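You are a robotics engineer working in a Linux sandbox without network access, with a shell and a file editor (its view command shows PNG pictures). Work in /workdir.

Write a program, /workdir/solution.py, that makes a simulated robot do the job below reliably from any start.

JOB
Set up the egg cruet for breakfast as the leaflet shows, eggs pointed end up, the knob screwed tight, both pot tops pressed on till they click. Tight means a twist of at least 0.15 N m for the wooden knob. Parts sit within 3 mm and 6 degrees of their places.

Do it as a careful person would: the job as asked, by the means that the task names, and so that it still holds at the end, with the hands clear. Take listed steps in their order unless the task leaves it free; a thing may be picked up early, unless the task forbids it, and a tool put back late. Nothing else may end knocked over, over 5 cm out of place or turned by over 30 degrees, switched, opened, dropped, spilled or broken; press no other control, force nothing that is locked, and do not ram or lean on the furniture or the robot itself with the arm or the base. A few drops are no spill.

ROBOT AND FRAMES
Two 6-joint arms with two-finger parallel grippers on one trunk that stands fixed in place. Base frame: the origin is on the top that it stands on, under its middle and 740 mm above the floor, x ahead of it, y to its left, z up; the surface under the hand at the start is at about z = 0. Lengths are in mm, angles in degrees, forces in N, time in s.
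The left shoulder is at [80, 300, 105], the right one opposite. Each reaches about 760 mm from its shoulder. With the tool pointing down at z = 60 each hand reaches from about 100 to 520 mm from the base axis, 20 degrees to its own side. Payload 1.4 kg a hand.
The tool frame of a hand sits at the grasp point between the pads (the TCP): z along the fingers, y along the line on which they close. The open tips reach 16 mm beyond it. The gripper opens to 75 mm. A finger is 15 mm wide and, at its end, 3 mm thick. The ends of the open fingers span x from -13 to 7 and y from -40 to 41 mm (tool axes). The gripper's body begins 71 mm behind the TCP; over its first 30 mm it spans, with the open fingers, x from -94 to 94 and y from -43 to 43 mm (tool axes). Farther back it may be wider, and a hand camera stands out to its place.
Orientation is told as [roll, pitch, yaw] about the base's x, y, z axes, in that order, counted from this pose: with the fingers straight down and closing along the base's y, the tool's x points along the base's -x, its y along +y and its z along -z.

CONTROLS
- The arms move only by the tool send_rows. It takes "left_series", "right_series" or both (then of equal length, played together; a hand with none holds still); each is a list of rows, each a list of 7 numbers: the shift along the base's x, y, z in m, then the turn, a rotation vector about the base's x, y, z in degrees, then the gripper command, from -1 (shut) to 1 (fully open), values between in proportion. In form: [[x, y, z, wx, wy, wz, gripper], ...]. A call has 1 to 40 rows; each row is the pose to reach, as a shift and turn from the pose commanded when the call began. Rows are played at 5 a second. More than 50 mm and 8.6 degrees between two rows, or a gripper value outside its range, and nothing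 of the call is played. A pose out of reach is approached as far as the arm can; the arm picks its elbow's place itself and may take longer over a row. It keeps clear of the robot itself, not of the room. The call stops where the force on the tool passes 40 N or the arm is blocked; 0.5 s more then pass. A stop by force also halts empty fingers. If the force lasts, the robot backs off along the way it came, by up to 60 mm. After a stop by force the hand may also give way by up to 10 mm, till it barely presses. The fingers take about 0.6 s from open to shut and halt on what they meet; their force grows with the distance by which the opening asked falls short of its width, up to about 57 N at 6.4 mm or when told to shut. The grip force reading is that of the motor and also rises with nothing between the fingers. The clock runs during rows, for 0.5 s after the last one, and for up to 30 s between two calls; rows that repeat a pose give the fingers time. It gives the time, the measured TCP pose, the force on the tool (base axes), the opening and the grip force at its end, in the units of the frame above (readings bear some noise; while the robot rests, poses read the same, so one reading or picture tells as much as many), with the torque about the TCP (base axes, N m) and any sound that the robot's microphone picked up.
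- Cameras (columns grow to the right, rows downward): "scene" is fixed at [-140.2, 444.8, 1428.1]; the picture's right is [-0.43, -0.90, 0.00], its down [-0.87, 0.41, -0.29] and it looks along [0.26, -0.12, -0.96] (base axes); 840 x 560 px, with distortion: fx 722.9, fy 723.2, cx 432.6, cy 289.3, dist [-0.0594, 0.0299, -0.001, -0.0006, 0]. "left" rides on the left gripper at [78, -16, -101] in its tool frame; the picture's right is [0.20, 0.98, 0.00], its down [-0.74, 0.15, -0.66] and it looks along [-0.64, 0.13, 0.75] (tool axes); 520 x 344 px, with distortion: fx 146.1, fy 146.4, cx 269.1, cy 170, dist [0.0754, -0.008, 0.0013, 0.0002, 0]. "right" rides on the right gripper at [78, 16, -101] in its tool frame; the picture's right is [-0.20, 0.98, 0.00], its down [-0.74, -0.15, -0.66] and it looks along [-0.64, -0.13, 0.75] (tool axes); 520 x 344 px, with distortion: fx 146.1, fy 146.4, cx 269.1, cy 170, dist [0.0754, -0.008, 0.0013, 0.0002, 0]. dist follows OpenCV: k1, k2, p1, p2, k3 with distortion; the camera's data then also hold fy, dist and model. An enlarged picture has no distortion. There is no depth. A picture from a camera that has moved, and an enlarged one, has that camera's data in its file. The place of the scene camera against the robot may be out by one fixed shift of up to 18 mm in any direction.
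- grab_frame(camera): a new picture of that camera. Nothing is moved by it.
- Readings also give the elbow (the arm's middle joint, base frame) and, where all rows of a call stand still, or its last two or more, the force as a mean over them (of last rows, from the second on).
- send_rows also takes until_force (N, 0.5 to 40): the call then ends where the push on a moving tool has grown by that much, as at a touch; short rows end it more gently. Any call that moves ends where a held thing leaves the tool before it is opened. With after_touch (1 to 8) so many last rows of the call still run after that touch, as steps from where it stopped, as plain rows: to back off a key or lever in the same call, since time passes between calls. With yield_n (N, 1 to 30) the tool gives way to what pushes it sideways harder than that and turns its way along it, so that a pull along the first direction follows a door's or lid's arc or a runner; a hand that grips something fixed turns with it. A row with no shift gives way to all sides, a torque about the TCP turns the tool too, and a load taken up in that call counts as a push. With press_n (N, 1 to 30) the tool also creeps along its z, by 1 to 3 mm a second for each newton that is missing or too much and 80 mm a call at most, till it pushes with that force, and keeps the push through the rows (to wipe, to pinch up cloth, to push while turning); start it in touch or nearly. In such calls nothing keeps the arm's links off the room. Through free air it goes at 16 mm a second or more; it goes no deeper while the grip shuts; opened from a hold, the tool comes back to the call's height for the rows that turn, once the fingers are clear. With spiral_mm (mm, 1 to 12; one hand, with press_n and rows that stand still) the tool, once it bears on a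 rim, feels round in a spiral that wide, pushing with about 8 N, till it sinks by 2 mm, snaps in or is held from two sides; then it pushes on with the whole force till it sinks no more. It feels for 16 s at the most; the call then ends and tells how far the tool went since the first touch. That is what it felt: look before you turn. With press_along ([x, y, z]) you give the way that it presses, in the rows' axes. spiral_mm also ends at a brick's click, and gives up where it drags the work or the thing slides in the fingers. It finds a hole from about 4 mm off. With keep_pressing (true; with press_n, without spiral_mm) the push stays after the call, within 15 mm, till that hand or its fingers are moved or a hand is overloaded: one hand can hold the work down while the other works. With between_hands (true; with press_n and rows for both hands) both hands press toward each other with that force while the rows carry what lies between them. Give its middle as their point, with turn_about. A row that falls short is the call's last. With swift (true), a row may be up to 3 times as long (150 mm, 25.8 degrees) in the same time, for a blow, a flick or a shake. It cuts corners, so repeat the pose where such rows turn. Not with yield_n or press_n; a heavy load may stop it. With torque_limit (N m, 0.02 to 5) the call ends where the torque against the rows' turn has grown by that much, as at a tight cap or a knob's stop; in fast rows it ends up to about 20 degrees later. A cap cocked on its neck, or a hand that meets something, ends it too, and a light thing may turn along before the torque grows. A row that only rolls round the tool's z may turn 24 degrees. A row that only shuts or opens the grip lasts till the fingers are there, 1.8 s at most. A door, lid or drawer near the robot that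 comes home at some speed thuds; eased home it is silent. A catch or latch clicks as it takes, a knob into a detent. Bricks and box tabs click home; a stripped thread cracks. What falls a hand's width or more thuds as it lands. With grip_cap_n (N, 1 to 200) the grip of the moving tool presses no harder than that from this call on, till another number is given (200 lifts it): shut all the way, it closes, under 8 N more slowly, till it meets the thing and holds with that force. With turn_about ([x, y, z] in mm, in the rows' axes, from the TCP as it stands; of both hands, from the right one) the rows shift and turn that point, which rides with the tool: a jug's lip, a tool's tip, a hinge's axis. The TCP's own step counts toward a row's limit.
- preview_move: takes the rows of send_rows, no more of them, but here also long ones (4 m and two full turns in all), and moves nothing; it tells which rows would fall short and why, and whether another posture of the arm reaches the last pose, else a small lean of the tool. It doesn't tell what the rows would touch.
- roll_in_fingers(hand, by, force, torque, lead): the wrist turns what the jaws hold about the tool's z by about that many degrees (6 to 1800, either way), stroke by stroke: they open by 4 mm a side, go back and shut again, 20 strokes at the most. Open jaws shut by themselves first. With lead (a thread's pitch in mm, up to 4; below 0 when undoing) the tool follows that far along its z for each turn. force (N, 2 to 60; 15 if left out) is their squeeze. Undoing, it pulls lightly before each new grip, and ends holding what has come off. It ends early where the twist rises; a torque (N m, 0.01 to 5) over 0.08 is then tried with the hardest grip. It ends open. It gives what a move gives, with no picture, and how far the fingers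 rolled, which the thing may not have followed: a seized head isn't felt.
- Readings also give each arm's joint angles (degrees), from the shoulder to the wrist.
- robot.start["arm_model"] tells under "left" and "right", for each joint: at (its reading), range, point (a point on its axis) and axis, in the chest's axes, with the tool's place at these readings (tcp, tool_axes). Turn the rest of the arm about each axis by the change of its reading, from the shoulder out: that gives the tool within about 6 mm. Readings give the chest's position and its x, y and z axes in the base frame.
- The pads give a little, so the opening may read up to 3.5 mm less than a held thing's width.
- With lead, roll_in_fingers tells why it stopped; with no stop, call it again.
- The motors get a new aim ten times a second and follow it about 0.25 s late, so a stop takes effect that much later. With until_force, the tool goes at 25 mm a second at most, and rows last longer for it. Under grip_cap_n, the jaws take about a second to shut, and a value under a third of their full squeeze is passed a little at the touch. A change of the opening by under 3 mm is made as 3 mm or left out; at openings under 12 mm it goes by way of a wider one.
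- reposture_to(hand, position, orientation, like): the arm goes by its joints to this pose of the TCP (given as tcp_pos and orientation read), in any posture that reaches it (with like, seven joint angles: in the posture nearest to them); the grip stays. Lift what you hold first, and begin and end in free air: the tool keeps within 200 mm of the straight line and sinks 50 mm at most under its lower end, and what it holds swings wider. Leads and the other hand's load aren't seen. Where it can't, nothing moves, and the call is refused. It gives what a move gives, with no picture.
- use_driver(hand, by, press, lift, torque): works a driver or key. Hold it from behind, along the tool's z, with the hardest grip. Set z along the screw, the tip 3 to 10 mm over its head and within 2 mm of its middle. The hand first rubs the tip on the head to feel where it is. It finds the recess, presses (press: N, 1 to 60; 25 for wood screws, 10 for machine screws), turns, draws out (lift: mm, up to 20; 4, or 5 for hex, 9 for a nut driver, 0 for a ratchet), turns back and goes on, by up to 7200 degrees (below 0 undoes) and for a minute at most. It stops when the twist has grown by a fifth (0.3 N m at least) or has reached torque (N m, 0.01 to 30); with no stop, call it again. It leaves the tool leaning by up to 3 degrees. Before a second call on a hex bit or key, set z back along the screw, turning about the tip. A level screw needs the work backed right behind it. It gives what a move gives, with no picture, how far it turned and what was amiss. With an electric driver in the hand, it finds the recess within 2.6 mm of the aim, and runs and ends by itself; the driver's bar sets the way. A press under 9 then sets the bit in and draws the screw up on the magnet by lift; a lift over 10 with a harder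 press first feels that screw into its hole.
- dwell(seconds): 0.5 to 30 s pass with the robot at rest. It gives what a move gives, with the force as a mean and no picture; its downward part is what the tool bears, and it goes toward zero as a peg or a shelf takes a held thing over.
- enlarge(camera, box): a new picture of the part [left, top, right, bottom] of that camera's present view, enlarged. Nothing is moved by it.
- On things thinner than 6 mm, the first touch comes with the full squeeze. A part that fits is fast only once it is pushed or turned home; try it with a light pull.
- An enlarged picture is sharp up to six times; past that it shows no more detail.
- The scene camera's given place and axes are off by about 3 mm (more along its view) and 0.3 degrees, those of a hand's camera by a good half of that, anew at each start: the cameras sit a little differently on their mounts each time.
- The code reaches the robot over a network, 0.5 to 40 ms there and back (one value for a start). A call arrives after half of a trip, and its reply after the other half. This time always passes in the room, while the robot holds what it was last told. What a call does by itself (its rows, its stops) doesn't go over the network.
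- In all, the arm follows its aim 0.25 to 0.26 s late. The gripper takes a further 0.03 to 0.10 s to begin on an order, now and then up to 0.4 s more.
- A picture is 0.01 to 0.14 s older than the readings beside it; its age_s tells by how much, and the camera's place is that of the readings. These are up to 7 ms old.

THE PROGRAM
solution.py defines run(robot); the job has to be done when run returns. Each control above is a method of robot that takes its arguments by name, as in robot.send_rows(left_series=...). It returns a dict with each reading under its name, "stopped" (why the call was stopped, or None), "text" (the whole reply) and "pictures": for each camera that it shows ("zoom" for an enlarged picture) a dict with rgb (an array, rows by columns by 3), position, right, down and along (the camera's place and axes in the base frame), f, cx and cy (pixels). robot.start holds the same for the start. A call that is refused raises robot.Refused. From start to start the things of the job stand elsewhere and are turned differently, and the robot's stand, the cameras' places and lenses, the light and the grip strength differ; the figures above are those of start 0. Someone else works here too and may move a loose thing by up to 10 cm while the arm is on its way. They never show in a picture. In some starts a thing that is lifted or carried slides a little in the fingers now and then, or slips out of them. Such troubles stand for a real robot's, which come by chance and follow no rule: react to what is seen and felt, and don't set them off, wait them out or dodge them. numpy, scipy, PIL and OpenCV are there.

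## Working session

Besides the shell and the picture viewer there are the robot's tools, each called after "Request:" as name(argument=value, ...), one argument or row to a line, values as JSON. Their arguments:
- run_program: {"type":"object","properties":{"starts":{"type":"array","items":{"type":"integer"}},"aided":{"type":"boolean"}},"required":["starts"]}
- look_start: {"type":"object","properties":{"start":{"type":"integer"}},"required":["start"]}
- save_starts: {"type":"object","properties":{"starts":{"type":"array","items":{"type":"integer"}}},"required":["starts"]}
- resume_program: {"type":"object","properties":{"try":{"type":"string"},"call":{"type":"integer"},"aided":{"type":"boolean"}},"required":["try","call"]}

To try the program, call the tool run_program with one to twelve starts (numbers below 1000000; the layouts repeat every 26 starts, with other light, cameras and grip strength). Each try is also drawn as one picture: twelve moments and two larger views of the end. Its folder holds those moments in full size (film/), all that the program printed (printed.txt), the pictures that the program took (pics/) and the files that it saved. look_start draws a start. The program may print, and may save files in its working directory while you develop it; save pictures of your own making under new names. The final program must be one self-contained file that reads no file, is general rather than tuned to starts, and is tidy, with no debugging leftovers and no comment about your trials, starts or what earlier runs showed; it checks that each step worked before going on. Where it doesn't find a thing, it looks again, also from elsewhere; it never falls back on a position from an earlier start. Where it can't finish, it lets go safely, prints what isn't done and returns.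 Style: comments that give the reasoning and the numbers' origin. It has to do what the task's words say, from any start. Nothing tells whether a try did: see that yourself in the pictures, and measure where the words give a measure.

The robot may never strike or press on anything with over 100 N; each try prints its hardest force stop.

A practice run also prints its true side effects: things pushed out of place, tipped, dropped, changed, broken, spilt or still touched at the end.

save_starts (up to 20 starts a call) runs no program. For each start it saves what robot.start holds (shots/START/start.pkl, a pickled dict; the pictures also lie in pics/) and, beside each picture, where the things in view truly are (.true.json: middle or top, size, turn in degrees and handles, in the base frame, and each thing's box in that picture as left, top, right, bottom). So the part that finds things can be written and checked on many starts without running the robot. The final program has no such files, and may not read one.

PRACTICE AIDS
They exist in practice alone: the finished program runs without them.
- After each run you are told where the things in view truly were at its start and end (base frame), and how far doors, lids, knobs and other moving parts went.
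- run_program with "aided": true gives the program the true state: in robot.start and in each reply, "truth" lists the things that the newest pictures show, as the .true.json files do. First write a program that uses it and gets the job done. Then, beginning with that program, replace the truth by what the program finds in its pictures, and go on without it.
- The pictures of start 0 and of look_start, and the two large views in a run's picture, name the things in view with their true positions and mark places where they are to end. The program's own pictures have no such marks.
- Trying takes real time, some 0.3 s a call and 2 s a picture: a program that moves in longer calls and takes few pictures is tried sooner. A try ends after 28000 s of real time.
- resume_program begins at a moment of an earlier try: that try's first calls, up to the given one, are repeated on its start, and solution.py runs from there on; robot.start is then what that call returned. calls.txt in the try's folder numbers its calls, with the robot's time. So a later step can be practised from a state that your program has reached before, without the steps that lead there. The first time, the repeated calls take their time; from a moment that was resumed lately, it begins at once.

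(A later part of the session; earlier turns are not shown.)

Request:
run_program(
  starts=[6,8,4,1,7,12,13,18,19,25],
  aided=true,
)

```text
start 6: the program ran to its end; ended at 94 s after 74 calls; force stops 0; side effects: none; picture: runs/024_start6/film.png
truly, at the start (base frame, mm): cruet base middle [266.0, 90.0, 63.0], turned 6.0 degrees; column middle [406.0, 271.0, 45.0], turned -90.0 degrees; boiled egg middle [312.0, 441.0, 32.0], turned -90.0 degrees; teal egg cup middle [187.0, 362.0, 27.0], turned 103.0 degrees; boiled egg middle [312.0, 356.0, 32.0], turned -90.0 degrees; teal egg cup middle [216.0, 272.0, 27.0], turned -90.0 degrees; boiled egg middle [407.0, 441.0, 32.0], turned -90.0 degrees; teal egg cup middle [311.0, 271.0, 27.0], turned -90.0 degrees; boiled egg middle [407.0, 356.0, 32.0], turned -90.0 degrees; salt pot middle [350.0, -248.0, 31.0], turned -90.0 degrees; pepper pot middle [350.0, -314.0, 31.0], turned -90.0 degrees; spoon gallery middle [335.0, -155.0, 13.0], turned -78.0 degrees; egg spoon middle [440.0, -148.0, 61.0], turned -90.0 degrees; egg spoon middle [440.0, -198.0, 61.0], turned -90.0 degrees; egg spoon middle [440.0, -248.0, 61.0], turned -90.0 degrees; egg spoon middle [440.0, -298.0, 61.0], turned -90.0 degrees
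truly, at the end (base frame, mm): cruet base middle [266.0, 90.0, 63.0], turned 6.0 degrees; column middle [406.0, 271.0, 45.0], turned -90.0 degrees; teal egg cup middle [217.0, 442.0, 27.0], turned -90.0 degrees; boiled egg middle [312.0, 441.0, 32.0], turned -90.0 degrees; teal egg cup middle [187.0, 362.0, 27.0], turned 103.0 degrees; boiled egg middle [312.0, 356.0, 32.0], turned -90.0 degrees; teal egg cup middle [216.0, 272.0, 27.0], turned -90.0 degrees; boiled egg middle [407.0, 441.0, 32.0], turned -90.0 degrees; teal egg cup middle [311.0, 271.0, 27.0], turned -90.0 degrees; boiled egg middle [407.0, 356.0, 32.0], turned -90.0 degrees; salt pot middle [350.0, -248.0, 31.0], turned -90.0 degrees; pepper pot middle [350.0, -314.0, 31.0], turned -90.0 degrees; spoon gallery middle [335.0, -155.0, 13.0], turned -78.0 degrees; egg spoon middle [440.0, -148.0, 61.0], turned -90.0 degrees; egg spoon middle [440.0, -198.0, 61.0], turned -90.0 degrees; egg spoon middle [440.0, -248.0, 61.0], turned -90.0 degrees

start 8: the program ran to its end; ended at 117 s after 83 calls; force stops 0; side effects: none; picture: runs/024_start8/film.png
truly, at the start (base frame, mm): cruet base middle [343.0, 218.0, 63.0], turned -88.0 degrees; column middle [430.0, 422.0, 45.0], turned -90.0 degrees; teal egg cup middle [21.0, 531.0, 23.0], turned -19.0 degrees; boiled egg middle [335.0, 592.0, 32.0], turned -90.0 degrees; teal egg cup middle [103.0, 457.0, 23.0], turned -173.0 degrees; boiled egg middle [335.0, 507.0, 32.0], turned -90.0 degrees; teal egg cup middle [240.0, 422.0, 27.0], turned -90.0 degrees; boiled egg middle [430.0, 592.0, 32.0], turned -90.0 degrees; teal egg cup middle [335.0, 422.0, 27.0], turned -90.0 degrees; boiled egg middle [430.0, 507.0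, 32.0], turned -90.0 degrees; salt pot middle [350.0, -98.0, 31.0], turned -90.0 degrees; pepper pot middle [350.0, -164.0, 31.0], turned -90.0 degrees; spoon gallery middle [335.0, -5.0, 13.0], turned -78.0 degrees; egg spoon middle [440.0, 2.0, 61.0], turned -90.0 degrees; egg spoon middle [440.0, -48.0, 61.0], turned -90.0 degrees; egg spoon middle [440.0, -98.0, 61.0], turned -90.0 degrees
truly, at the end (base frame, mm): cruet base middle [343.0, 218.0, 63.0], turned -88.0 degrees; column middle [430.0, 422.0, 45.0], turned -90.0 degrees; teal egg cup middle [21.0, 531.0, 23.0], turned -19.0 degrees; boiled egg middle [335.0, 592.0, 32.0], turned -90.0 degrees; teal egg cup middle [103.0, 457.0, 23.0], turned -173.0 degrees; boiled egg middle [335.0, 507.0, 32.0], turned -90.0 degrees; teal egg cup middle [240.0, 422.0, 27.0], turned -90.0 degrees; boiled egg middle [430.0, 592.0, 32.0], turned -90.0 degrees; teal egg cup middle [335.0, 422.0, 27.0], turned -90.0 degrees; boiled egg middle [430.0, 507.0, 32.0], turned -90.0 degrees; salt pot middle [350.0, -98.0, 31.0], turned -90.0 degrees; pepper pot middle [350.0, -164.0, 31.0], turned -90.0 degrees; spoon gallery middle [335.0, -5.0, 13.0], turned -78.0 degrees; egg spoon middle [440.0, 2.0, 61.0], turned -90.0 degrees; egg spoon middle [440.0, -48.0, 61.0], turned -90.0 degrees; egg spoon middle [440.0, -98.0, 61.0], turned -90.0 degrees

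start 4: the program ran to its end; ended at 92 s after 62 calls; force stops 0; side effects: none; picture: runs/024_start4/film.png
truly, at the start (base frame, mm): cruet base middle [258.0, -142.0, 63.0], turned 173.0 degrees; column middle [430.0, 22.0, 45.0], turned -90.0 degrees; teal egg cup middle [129.0, 182.0, 23.0], turned 131.0 degrees; boiled egg middle [335.0, 192.0, 32.0], turned -90.0 degrees; teal egg cup middle [123.0, 89.0, 23.0], turned -17.0 degrees; boiled egg middle [335.0, 107.0, 32.0], turned -90.0 degrees; teal egg cup middle [240.0, 22.0, 27.0], turned -90.0 degrees; boiled egg middle [430.0, 192.0, 32.0], turned -90.0 degrees; teal egg cup middle [335.0, 22.0, 27.0], turned -90.0 degrees; boiled egg middle [430.0, 107.0, 32.0], turned -90.0 degrees; salt pot middle [350.0, -498.0, 31.0], turned -90.0 degrees; pepper pot middle [350.0, -564.0, 31.0], turned -90.0 degrees; spoon gallery middle [335.0, -405.0, 13.0], turned -78.0 degrees; egg spoon middle [440.0, -398.0, 61.0], turned -90.0 degrees; egg spoon middle [440.0, -448.0, 61.0], turned -90.0 degrees; egg spoon middle [440.0, -498.0, 61.0], turned -90.0 degrees
truly, at the end (base frame, mm): cruet base middle [258.0, -142.0, 63.0], turned 173.0 degrees; column middle [430.0, 22.0, 45.0], turned -90.0 degrees; teal egg cup middle [129.0, 182.0, 23.0], turned 131.0 degrees; boiled egg middle [335.0, 192.0, 32.0], turned -90.0 degrees; teal egg cup middle [123.0, 89.0, 23.0], turned -17.0 degrees; boiled egg middle [335.0, 107.0, 32.0], turned -90.0 degrees; teal egg cup middle [240.0, 22.0, 27.0], turned -90.0 degrees; boiled egg middle [430.0, 192.0, 32.0], turned -90.0 degrees; teal egg cup middle [335.0, 22.0, 27.0], turned -90.0 degrees; boiled egg middle [430.0, 107.0, 32.0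], turned -90.0 degrees; salt pot middle [350.0, -498.0, 31.0], turned -90.0 degrees; pepper pot middle [350.0, -564.0, 31.0], turned -90.0 degrees; spoon gallery middle [335.0, -405.0, 13.0], turned -78.0 degrees; egg spoon middle [440.0, -398.0, 61.0], turned -90.0 degrees; egg spoon middle [440.0, -448.0, 61.0], turned -90.0 degrees; egg spoon middle [440.0, -498.0, 61.0], turned -90.0 degrees

start 1: the program ran to its end; ended at 112 s after 86 calls; force stops 0; side effects: none; picture: runs/024_start1/film.png
truly, at the start (base frame, mm): cruet base middle [368.0, 221.0, 63.0], turned -93.0 degrees; column middle [430.0, 422.0, 45.0], turned -90.0 degrees; teal egg cup middle [122.0, 578.0, 23.0], turned 81.0 degrees; boiled egg middle [335.0, 592.0, 32.0], turned -90.0 degrees; teal egg cup middle [131.0, 501.0, 23.0], turned 70.0 degrees; boiled egg middle [335.0, 507.0, 32.0], turned -90.0 degrees; teal egg cup middle [240.0, 422.0, 27.0], turned -90.0 degrees; boiled egg middle [430.0, 592.0, 32.0], turned -90.0 degrees; teal egg cup middle [335.0, 422.0, 27.0], turned -90.0 degrees; boiled egg middle [430.0, 507.0, 32.0], turned -90.0 degrees; salt pot middle [350.0, -98.0, 31.0], turned -90.0 degrees; pepper pot middle [350.0, -164.0, 31.0], turned -90.0 degrees; spoon gallery middle [335.0, -5.0, 13.0], turned -78.0 degrees; egg spoon middle [440.0, 2.0, 61.0], turned -90.0 degrees; egg spoon middle [440.0, -48.0, 61.0], turned -90.0 degrees; egg spoon middle [440.0, -98.0, 61.0], turned -90.0 degrees
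truly, at the end (base frame, mm): cruet base middle [368.0, 221.0, 63.0], turned -93.0 degrees; column middle [430.0, 422.0, 45.0], turned -90.0 degrees; teal egg cup middle [122.0, 578.0, 23.0], turned 81.0 degrees; boiled egg middle [335.0, 592.0, 32.0], turned -90.0 degrees; teal egg cup middle [131.0, 501.0, 23.0], turned 70.0 degrees; boiled egg middle [335.0, 507.0, 32.0], turned -90.0 degrees; teal egg cup middle [240.0, 422.0, 27.0], turned -90.0 degrees; boiled egg middle [430.0, 592.0, 32.0], turned -90.0 degrees; teal egg cup middle [335.0, 422.0, 27.0], turned -90.0 degrees; boiled egg middle [430.0, 507.0, 32.0], turned -90.0 degrees; salt pot middle [350.0, -98.0, 31.0], turned -90.0 degrees; pepper pot middle [350.0, -164.0, 31.0], turned -90.0 degrees; spoon gallery middle [335.0, -5.0, 13.0], turned -78.0 degrees; egg spoon middle [440.0, 2.0, 61.0], turned -90.0 degrees; egg spoon middle [440.0, -48.0, 61.0], turned -90.0 degrees; egg spoon middle [440.0, -98.0, 61.0], turned -90.0 degrees

start 7: the program ran to its end; ended at 81 s after 58 calls; force stops 0; side effects: none; picture: runs/024_start7/film.png
truly, at the start (base frame, mm): cruet base middle [370.0, 119.0, 63.0], turned -105.0 degrees; column middle [430.0, 322.0, 45.0], turned -90.0 degrees; teal egg cup middle [128.0, 453.0, 23.0], turned 111.0 degrees; boiled egg middle [335.0, 492.0, 32.0], turned -90.0 degrees; teal egg cup middle [267.0, 398.0, 27.0], turned -177.0 degrees; boiled egg middle [335.0, 407.0, 32.0], turned -90.0 degrees; teal egg cup middle [240.0, 322.0, 27.0], turned -90.0 degrees; boiled egg middle [430.0, 492.0, 32.0], turned -90.0 degrees; teal egg cup middle [335.0, 322.0, 27.0], turned -90.0 degrees; boiled egg middle [430.0, 407.0, 32.0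], turned -90.0 degrees; salt pot middle [350.0, -198.0, 31.0], turned -90.0 degrees; pepper pot middle [350.0, -264.0, 31.0], turned -90.0 degrees; spoon gallery middle [335.0, -105.0, 13.0], turned -78.0 degrees; egg spoon middle [440.0, -98.0, 61.0], turned -90.0 degrees; egg spoon middle [440.0, -148.0, 61.0], turned -90.0 degrees; egg spoon middle [440.0, -198.0, 61.0], turned -90.0 degrees
truly, at the end (base frame, mm): cruet base middle [370.0, 119.0, 63.0], turned -105.0 degrees; column middle [430.0, 322.0, 45.0], turned -90.0 degrees; teal egg cup middle [128.0, 453.0, 23.0], turned 111.0 degrees; boiled egg middle [335.0, 492.0, 32.0], turned -90.0 degrees; teal egg cup middle [267.0, 398.0, 27.0], turned -177.0 degrees; boiled egg middle [335.0, 407.0, 32.0], turned -90.0 degrees; teal egg cup middle [240.0, 322.0, 27.0], turned -90.0 degrees; boiled egg middle [430.0, 492.0, 32.0], turned -90.0 degrees; teal egg cup middle [335.0, 322.0, 27.0], turned -90.0 degrees; boiled egg middle [430.0, 407.0, 32.0], turned -90.0 degrees; salt pot middle [350.0, -198.0, 31.0], turned -90.0 degrees; pepper pot middle [350.0, -264.0, 31.0], turned -90.0 degrees; spoon gallery middle [335.0, -105.0, 13.0], turned -78.0 degrees; egg spoon middle [440.0, -98.0, 61.0], turned -90.0 degrees; egg spoon middle [440.0, -148.0, 61.0], turned -90.0 degrees; egg spoon middle [440.0, -198.0, 61.0], turned -90.0 degrees

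start 12: the program ran to its end; ended at 99 s after 80 calls; force stops 0; side effects: none; picture: runs/024_start12/film.png
truly, at the start (base frame, mm): cruet base middle [348.0, 218.0, 63.0], turned -76.0 degrees; column middle [430.0, 422.0, 45.0], turned -90.0 degrees; teal egg cup middle [222.0, 613.0, 27.0], turned -166.0 degrees; boiled egg middle [335.0, 592.0, 32.0], turned -90.0 degrees; teal egg cup middle [108.0, 471.0, 23.0], turned -64.0 degrees; boiled egg middle [335.0, 507.0, 32.0], turned -90.0 degrees; teal egg cup middle [240.0, 422.0, 27.0], turned -90.0 degrees; boiled egg middle [430.0, 592.0, 32.0], turned -90.0 degrees; teal egg cup middle [335.0, 422.0, 27.0], turned -90.0 degrees; boiled egg middle [430.0, 507.0, 32.0], turned -90.0 degrees; salt pot middle [350.0, -98.0, 31.0], turned -90.0 degrees; pepper pot middle [350.0, -164.0, 31.0], turned -90.0 degrees; spoon gallery middle [335.0, -5.0, 13.0], turned -78.0 degrees; egg spoon middle [440.0, 2.0, 61.0], turned -90.0 degrees; egg spoon middle [440.0, -48.0, 61.0], turned -90.0 degrees; egg spoon middle [440.0, -98.0, 61.0], turned -90.0 degrees
truly, at the end (base frame, mm): cruet base middle [348.0, 218.0, 63.0], turned -76.0 degrees; column middle [430.0, 422.0, 45.0], turned -90.0 degrees; teal egg cup middle [222.0, 613.0, 27.0], turned -166.0 degrees; boiled egg middle [335.0, 592.0, 32.0], turned -90.0 degrees; teal egg cup middle [108.0, 471.0, 23.0], turned -64.0 degrees; boiled egg middle [335.0, 507.0, 32.0], turned -90.0 degrees; teal egg cup middle [240.0, 422.0, 27.0], turned -90.0 degrees; boiled egg middle [430.0, 592.0, 32.0], turned -90.0 degrees; teal egg cup middle [335.0, 422.0, 27.0], turned -90.0 degrees; boiled egg middle [430.0, 507.0, 32.0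], turned -90.0 degrees; salt pot middle [350.0, -98.0, 31.0], turned -90.0 degrees; pepper pot middle [350.0, -164.0, 31.0], turned -90.0 degrees; spoon gallery middle [335.0, -5.0, 13.0], turned -78.0 degrees; egg spoon middle [440.0, 2.0, 61.0], turned -90.0 degrees; egg spoon middle [440.0, -48.0, 61.0], turned -90.0 degrees; egg spoon middle [440.0, -98.0, 61.0], turned -90.0 degrees

start 13: the program ran to its end; ended at 86 s after 62 calls; force stops 0; side effects: none; picture: runs/024_start13/film.png
truly, at the start (base frame, mm): cruet base middle [361.0, 204.0, 63.0], turned -6.0 degrees; column middle [434.0, 417.0, 45.0], turned -93.0 degrees; teal egg cup middle [253.0, 596.0, 27.0], turned -93.0 degrees; boiled egg middle [348.0, 592.0, 32.0], turned -93.0 degrees; teal egg cup middle [107.0, 486.0, 23.0], turned 164.0 degrees; boiled egg middle [343.0, 507.0, 32.0], turned -93.0 degrees; teal egg cup middle [244.0, 427.0, 27.0], turned -93.0 degrees; boiled egg middle [442.0, 587.0, 32.0], turned -93.0 degrees; teal egg cup middle [339.0, 422.0, 27.0], turned -93.0 degrees; boiled egg middle [438.0, 502.0, 32.0], turned -93.0 degrees; salt pot middle [350.0, -98.0, 31.0], turned -90.0 degrees; pepper pot middle [350.0, -164.0, 31.0], turned -90.0 degrees; spoon gallery middle [335.0, -5.0, 13.0], turned -78.0 degrees; egg spoon middle [440.0, 2.0, 61.0], turned -90.0 degrees; egg spoon middle [440.0, -48.0, 61.0], turned -90.0 degrees; egg spoon middle [440.0, -98.0, 61.0], turned -90.0 degrees
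truly, at the end (base frame, mm): cruet base middle [361.0, 204.0, 63.0], turned -6.0 degrees; column middle [434.0, 417.0, 45.0], turned -93.0 degrees; teal egg cup middle [253.0, 596.0, 27.0], turned -93.0 degrees; boiled egg middle [348.0, 592.0, 32.0], turned -93.0 degrees; teal egg cup middle [107.0, 486.0, 23.0], turned 164.0 degrees; boiled egg middle [343.0, 507.0, 32.0], turned -93.0 degrees; teal egg cup middle [244.0, 427.0, 27.0], turned -93.0 degrees; boiled egg middle [442.0, 587.0, 32.0], turned -93.0 degrees; teal egg cup middle [339.0, 422.0, 27.0], turned -93.0 degrees; boiled egg middle [438.0, 502.0, 32.0], turned -93.0 degrees; salt pot middle [350.0, -98.0, 31.0], turned -90.0 degrees; pepper pot middle [350.0, -164.0, 31.0], turned -90.0 degrees; spoon gallery middle [335.0, -5.0, 13.0], turned -78.0 degrees; egg spoon middle [440.0, 2.0, 61.0], turned -90.0 degrees; egg spoon middle [440.0, -48.0, 61.0], turned -90.0 degrees; egg spoon middle [440.0, -98.0, 61.0], turned -90.0 degrees

start 18: the program ran to its end; ended at 95 s after 70 calls; force stops 0; side effects: none; picture: runs/024_start18/film.png
truly, at the start (base frame, mm): cruet base middle [315.0, 217.0, 63.0], turned -90.0 degrees; column middle [432.0, 418.0, 45.0], turned -92.0 degrees; teal egg cup middle [86.0, 616.0, 23.0], turned -106.0 degrees; boiled egg middle [344.0, 592.0, 32.0], turned -92.0 degrees; teal egg cup middle [112.0, 455.0, 23.0], turned 164.0 degrees; boiled egg middle [341.0, 507.0, 32.0], turned -92.0 degrees; teal egg cup middle [243.0, 426.0, 27.0], turned -92.0 degrees; boiled egg middle [439.0, 588.0, 32.0], turned -92.0 degrees; teal egg cup middle [337.0, 422.0, 27.0], turned -92.0 degrees; boiled egg middle [436.0, 503.0, 32.0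], turned -92.0 degrees; salt pot middle [350.0, -98.0, 31.0], turned -90.0 degrees; pepper pot middle [350.0, -164.0, 31.0], turned -90.0 degrees; spoon gallery middle [335.0, -5.0, 13.0], turned -78.0 degrees; egg spoon middle [440.0, 2.0, 61.0], turned -90.0 degrees; egg spoon middle [440.0, -48.0, 61.0], turned -90.0 degrees; egg spoon middle [440.0, -98.0, 61.0], turned -90.0 degrees
truly, at the end (base frame, mm): cruet base middle [315.0, 217.0, 63.0], turned -90.0 degrees; column middle [432.0, 418.0, 45.0], turned -92.0 degrees; teal egg cup middle [86.0, 616.0, 23.0], turned -106.0 degrees; boiled egg middle [344.0, 592.0, 32.0], turned -92.0 degrees; teal egg cup middle [112.0, 455.0, 23.0], turned 164.0 degrees; boiled egg middle [341.0, 507.0, 32.0], turned -92.0 degrees; teal egg cup middle [243.0, 426.0, 27.0], turned -92.0 degrees; boiled egg middle [439.0, 588.0, 32.0], turned -92.0 degrees; teal egg cup middle [337.0, 422.0, 27.0], turned -92.0 degrees; boiled egg middle [436.0, 503.0, 32.0], turned -92.0 degrees; salt pot middle [350.0, -98.0, 31.0], turned -90.0 degrees; pepper pot middle [350.0, -164.0, 31.0], turned -90.0 degrees; spoon gallery middle [335.0, -5.0, 13.0], turned -78.0 degrees; egg spoon middle [440.0, 2.0, 61.0], turned -90.0 degrees; egg spoon middle [440.0, -48.0, 61.0], turned -90.0 degrees; egg spoon middle [440.0, -98.0, 61.0], turned -90.0 degrees

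start 19: the program ran to its end; ended at 85 s after 60 calls; force stops 0; side effects: none; picture: runs/024_start19/film.png
truly, at the start (base frame, mm): cruet base middle [322.0, 122.0, 63.0], turned -88.0 degrees; column middle [430.0, 322.0, 45.0], turned -90.0 degrees; teal egg cup middle [105.0, 520.0, 23.0], turned -63.0 degrees; boiled egg middle [335.0, 492.0, 32.0], turned -90.0 degrees; teal egg cup middle [257.0, 427.0, 27.0], turned 76.0 degrees; boiled egg middle [335.0, 407.0, 32.0], turned -90.0 degrees; teal egg cup middle [240.0, 322.0, 27.0], turned -90.0 degrees; boiled egg middle [430.0, 492.0, 32.0], turned -90.0 degrees; teal egg cup middle [335.0, 322.0, 27.0], turned -90.0 degrees; boiled egg middle [430.0, 407.0, 32.0], turned -90.0 degrees; salt pot middle [350.0, -198.0, 31.0], turned -90.0 degrees; pepper pot middle [350.0, -264.0, 31.0], turned -90.0 degrees; spoon gallery middle [335.0, -105.0, 13.0], turned -78.0 degrees; egg spoon middle [440.0, -98.0, 61.0], turned -90.0 degrees; egg spoon middle [440.0, -148.0, 61.0], turned -90.0 degrees; egg spoon middle [440.0, -198.0, 61.0], turned -90.0 degrees
truly, at the end (base frame, mm): cruet base middle [322.0, 122.0, 63.0], turned -88.0 degrees; column middle [430.0, 322.0, 45.0], turned -90.0 degrees; teal egg cup middle [105.0, 520.0, 23.0], turned -63.0 degrees; boiled egg middle [335.0, 492.0, 32.0], turned -90.0 degrees; teal egg cup middle [257.0, 427.0, 27.0], turned 76.0 degrees; boiled egg middle [335.0, 407.0, 32.0], turned -90.0 degrees; teal egg cup middle [240.0, 322.0, 27.0], turned -90.0 degrees; boiled egg middle [430.0, 492.0, 32.0], turned -90.0 degrees; teal egg cup middle [335.0, 322.0, 27.0], turned -90.0 degrees; boiled egg middle [430.0, 407.0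, 32.0], turned -90.0 degrees; salt pot middle [350.0, -198.0, 31.0], turned -90.0 degrees; pepper pot middle [350.0, -264.0, 31.0], turned -90.0 degrees; spoon gallery middle [335.0, -105.0, 13.0], turned -78.0 degrees; egg spoon middle [440.0, -98.0, 61.0], turned -90.0 degrees; egg spoon middle [440.0, -148.0, 61.0], turned -90.0 degrees; egg spoon middle [440.0, -198.0, 61.0], turned -90.0 degrees

start 25: the program ran to its end; ended at 94 s after 70 calls; force stops 0; side effects: none; picture: runs/024_start25/film.png
truly, at the start (base frame, mm): cruet base middle [352.0, 158.0, 63.0], turned 97.0 degrees; column middle [379.0, 359.0, 45.0], turned -92.0 degrees; teal egg cup middle [169.0, 527.0, 27.0], turned 29.0 degrees; boiled egg middle [290.0, 533.0, 32.0], turned -92.0 degrees; teal egg cup middle [192.0, 451.0, 27.0], turned -92.0 degrees; boiled egg middle [287.0, 448.0, 32.0], turned -92.0 degrees; teal egg cup middle [189.0, 366.0, 27.0], turned -92.0 degrees; boiled egg middle [385.0, 529.0, 32.0], turned -92.0 degrees; teal egg cup middle [284.0, 363.0, 27.0], turned -92.0 degrees; boiled egg middle [382.0, 444.0, 32.0], turned -92.0 degrees; salt pot middle [300.0, -148.0, 31.0], turned -90.0 degrees; pepper pot middle [300.0, -214.0, 31.0], turned -90.0 degrees; spoon gallery middle [285.0, -55.0, 13.0], turned -78.0 degrees; egg spoon middle [390.0, -48.0, 61.0], turned -90.0 degrees; egg spoon middle [390.0, -98.0, 61.0], turned -90.0 degrees; egg spoon middle [390.0, -148.0, 61.0], turned -90.0 degrees
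truly, at the end (base frame, mm): cruet base middle [352.0, 158.0, 63.0], turned 97.0 degrees; column middle [379.0, 359.0, 45.0], turned -92.0 degrees; teal egg cup middle [169.0, 527.0, 27.0], turned 29.0 degrees; boiled egg middle [290.0, 533.0, 32.0], turned -92.0 degrees; teal egg cup middle [192.0, 451.0, 27.0], turned -92.0 degrees; boiled egg middle [287.0, 448.0, 32.0], turned -92.0 degrees; teal egg cup middle [189.0, 366.0, 27.0], turned -92.0 degrees; boiled egg middle [385.0, 529.0, 32.0], turned -92.0 degrees; teal egg cup middle [284.0, 363.0, 27.0], turned -92.0 degrees; boiled egg middle [382.0, 444.0, 32.0], turned -92.0 degrees; salt pot middle [300.0, -148.0, 31.0], turned -90.0 degrees; pepper pot middle [300.0, -214.0, 31.0], turned -90.0 degrees; spoon gallery middle [285.0, -55.0, 13.0], turned -78.0 degrees; egg spoon middle [390.0, -48.0, 61.0], turned -90.0 degrees; egg spoon middle [390.0, -98.0, 61.0], turned -90.0 degrees; egg spoon middle [390.0, -148.0, 61.0], turned -90.0 degrees
```

```bash
cd /workdir; awk 'NR%8==0' /tmp/mem.txt | head -14; for s in 6 8 4 1 7 12 13 18 19 25; do echo == $s; grep -E "cand (top|knob|pot|column|gallery)|missing|LOST|cpu|Error|second" runs/024_start$s/say.txt | cut -c1-125 | sed 's/cand //'; done
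```

```text
13:55:01 Mem: 3984 332 3518 13 364 3652 16920 python3.13 13800 process_api 3944 ps
13:55:41 Mem: 3984 1537 2263 13 413 2446 245956 python3.13 214688 python3.13 188408 python3.13
13:56:22 Mem: 3984 2226 1523 13 464 1757 277352 python3.13 275944 python3.13 267544 python3.13
13:57:02 Mem: 3984 2323 1379 13 512 1661 283004 python3.13 279728 python3.13 278776 python3.13
13:57:43 Mem: 3984 2078 1585 13 551 1906 280104 python3.13 249052 python3.13 242040 python3.13
13:58:23 Mem: 3984 1411 2199 13 606 2573 250984 python3.13 249124 python3.13 249096 python3.13
13:59:03 Mem: 3984 353 3233 13 630 3630 16956 python3.13 16920 python3.13 16224 process_api
== 6
13 gallery 0.95>1.03@324,-155/0
14 column 0.92>0.98@394,271/0
15 pot 1.33>1.34@339,-247/0 0.95>0.97@339,-313/0
16 top 0.65>0.78@234,-314/0
21 missing ['cup', 'cup', 'silver', 'gold', 'knob']
51 knob 1.23>1.37@224,-163/0 0.75>0.72@223,-148/80
74 top 1.27>1.24@194,-245/0 0.97>1.12@233,-315/0
74 cpu 33.34 354 MB
== 8
14 column 0.90>1.01@429,412/0
26 missing ['tray', 'cup', 'cup', 'gallery', 'pepper', 'salt', 'silver', 'gold', 'knob']
56 gallery 1.14>1.26@335,-14/0
58 pot 1.25>1.23@350,-106/0 0.91>0.97@350,-171/0
59 top 1.04>1.21@246,-171/0 0.64>0.53@247,-180/0
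82 top 1.18>1.34@204,-95/0
83 knob 1.09>1.24@235,-23/0 0.95>0.73@235,-36/87
83 cpu 43.43 338 MB
== 4
19 gallery 1.02>1.02@332,-415/0
20 column 1.11>1.24@428,12/0
22 pot 1.23>1.11@347,-508/0 1.19>1.03@346,-574/0 0.55>0.37@150,-128/0
23 top 1.39>1.42@241,-508/0 1.04>1.22@241,-574/0
31 missing ['knob']
62 knob 1.06>1.20@71,-451/87
62 cpu 33.85 359 MB
== 1
14 gallery 1.05>1.16@347,-5/0
15 column 1.04>1.12@439,423/0
16 pot 1.30>1.23@363,-98/0 1.02>1.05@363,-164/0
17 top 1.18>1.28@258,-98/0 0.90>1.14@258,-164/0
18 knob 1.08>1.19@98,-70/90
24 missing ['egg']
30   second look column 0.41 248.0 [-0.19 -0.49  0.    0.    0.    0.  ]
86 cpu 33.54 379 MB
== 7
17 gallery 1.21>1.28@321,-107/0
18 column 1.04>1.13@413,320/0
20 pot 1.24>1.15@336,-200/0 1.06>1.04@337,-266/0 0.57>0.36@224,-261/0
22 top 1.03>1.33@191,-192/0 1.02>1.11@231,-267/0 0.62>0.37@449,-66/0
23 knob 0.93>1.10@242,-185/90
28 missing ['cup']
58 cpu 31.73 422 MB
== 12
17 gallery 1.11>1.23@336,-5/0
18 column 1.05>1.07@430,423/0
20 pot 1.28>1.13@351,-98/0 1.11>1.06@351,-165/0 0.58>0.38@227,-9/0
21 top 1.28>1.39@222,-105/0 0.79>0.94@246,-165/0
22 knob 1.02>1.11@236,-13/0 0.57>0.40@227,4/91
30 missing ['egg']
80 cpu 34.55 380 MB
== 13
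16 gallery 1.12>1.22@333,-19/0
17 column 1.03>1.16@431,404/0
20 pot 1.25>1.14@348,-112/0 1.06>1.01@348,-179/0 0.67>0.41@225,-22/0 0.56>0.35@237,-168/0
22 top 1.15>1.39@218,-115/0 0.90>0.92@243,-178/0 0.56>0.38@338,-416/0
23 knob 1.09>1.06@232,-27/0 0.59>0.40@225,-10/95
29 missing ['cup', 'egg']
62 cpu 31.86 351 MB
== 18
15 gallery 1.17>1.24@323,-9/0
16 column 1.14>1.16@420,414/0
17 pot 1.33>1.22@338,-102/0 1.11>1.04@338,-169/0
18 top 0.91>0.94@233,-168/0
20 knob 1.03>1.20@223,-17/0 0.67>0.46@462,22/93 0.61>0.38@205,-16/91
28 missing ['block', 'cup', 'cup', 'egg', 'gold', 'spoon', 'spoon', 'spoon', 'spoon']
70 top 1.06>0.98@77,-65/0
70 cpu 31.13 360 MB
== 19
18 gallery 1.07>1.22@344,-109/0
19 column 1.01>1.17@439,318/0
20 pot 1.29>1.29@360,-202/0 1.11>1.09@360,-268/0
22 top 0.90>0.94@254,-268/0 1.28>0.93@46,-166/0
23 knob 1.09>1.26@244,-117/0
30 missing ['cup']
60 cpu 32.3 387 MB
== 25
17 gallery 1.11>1.17@273,-57/0
18 column 1.00>1.10@365,357/0
19 pot 1.25>1.18@288,-150/0 1.03>0.95@288,-216/0
20 top 1.01>1.27@193,-162/0
21 knob 1.02>1.19@45,-141/92 0.67>0.53@35,-120/0
27 missing ['cup', 'cup', 'cup', 'gold']
70 top 1.00>0.89@183,-218/0
70 cpu 31.36 397 MB
```

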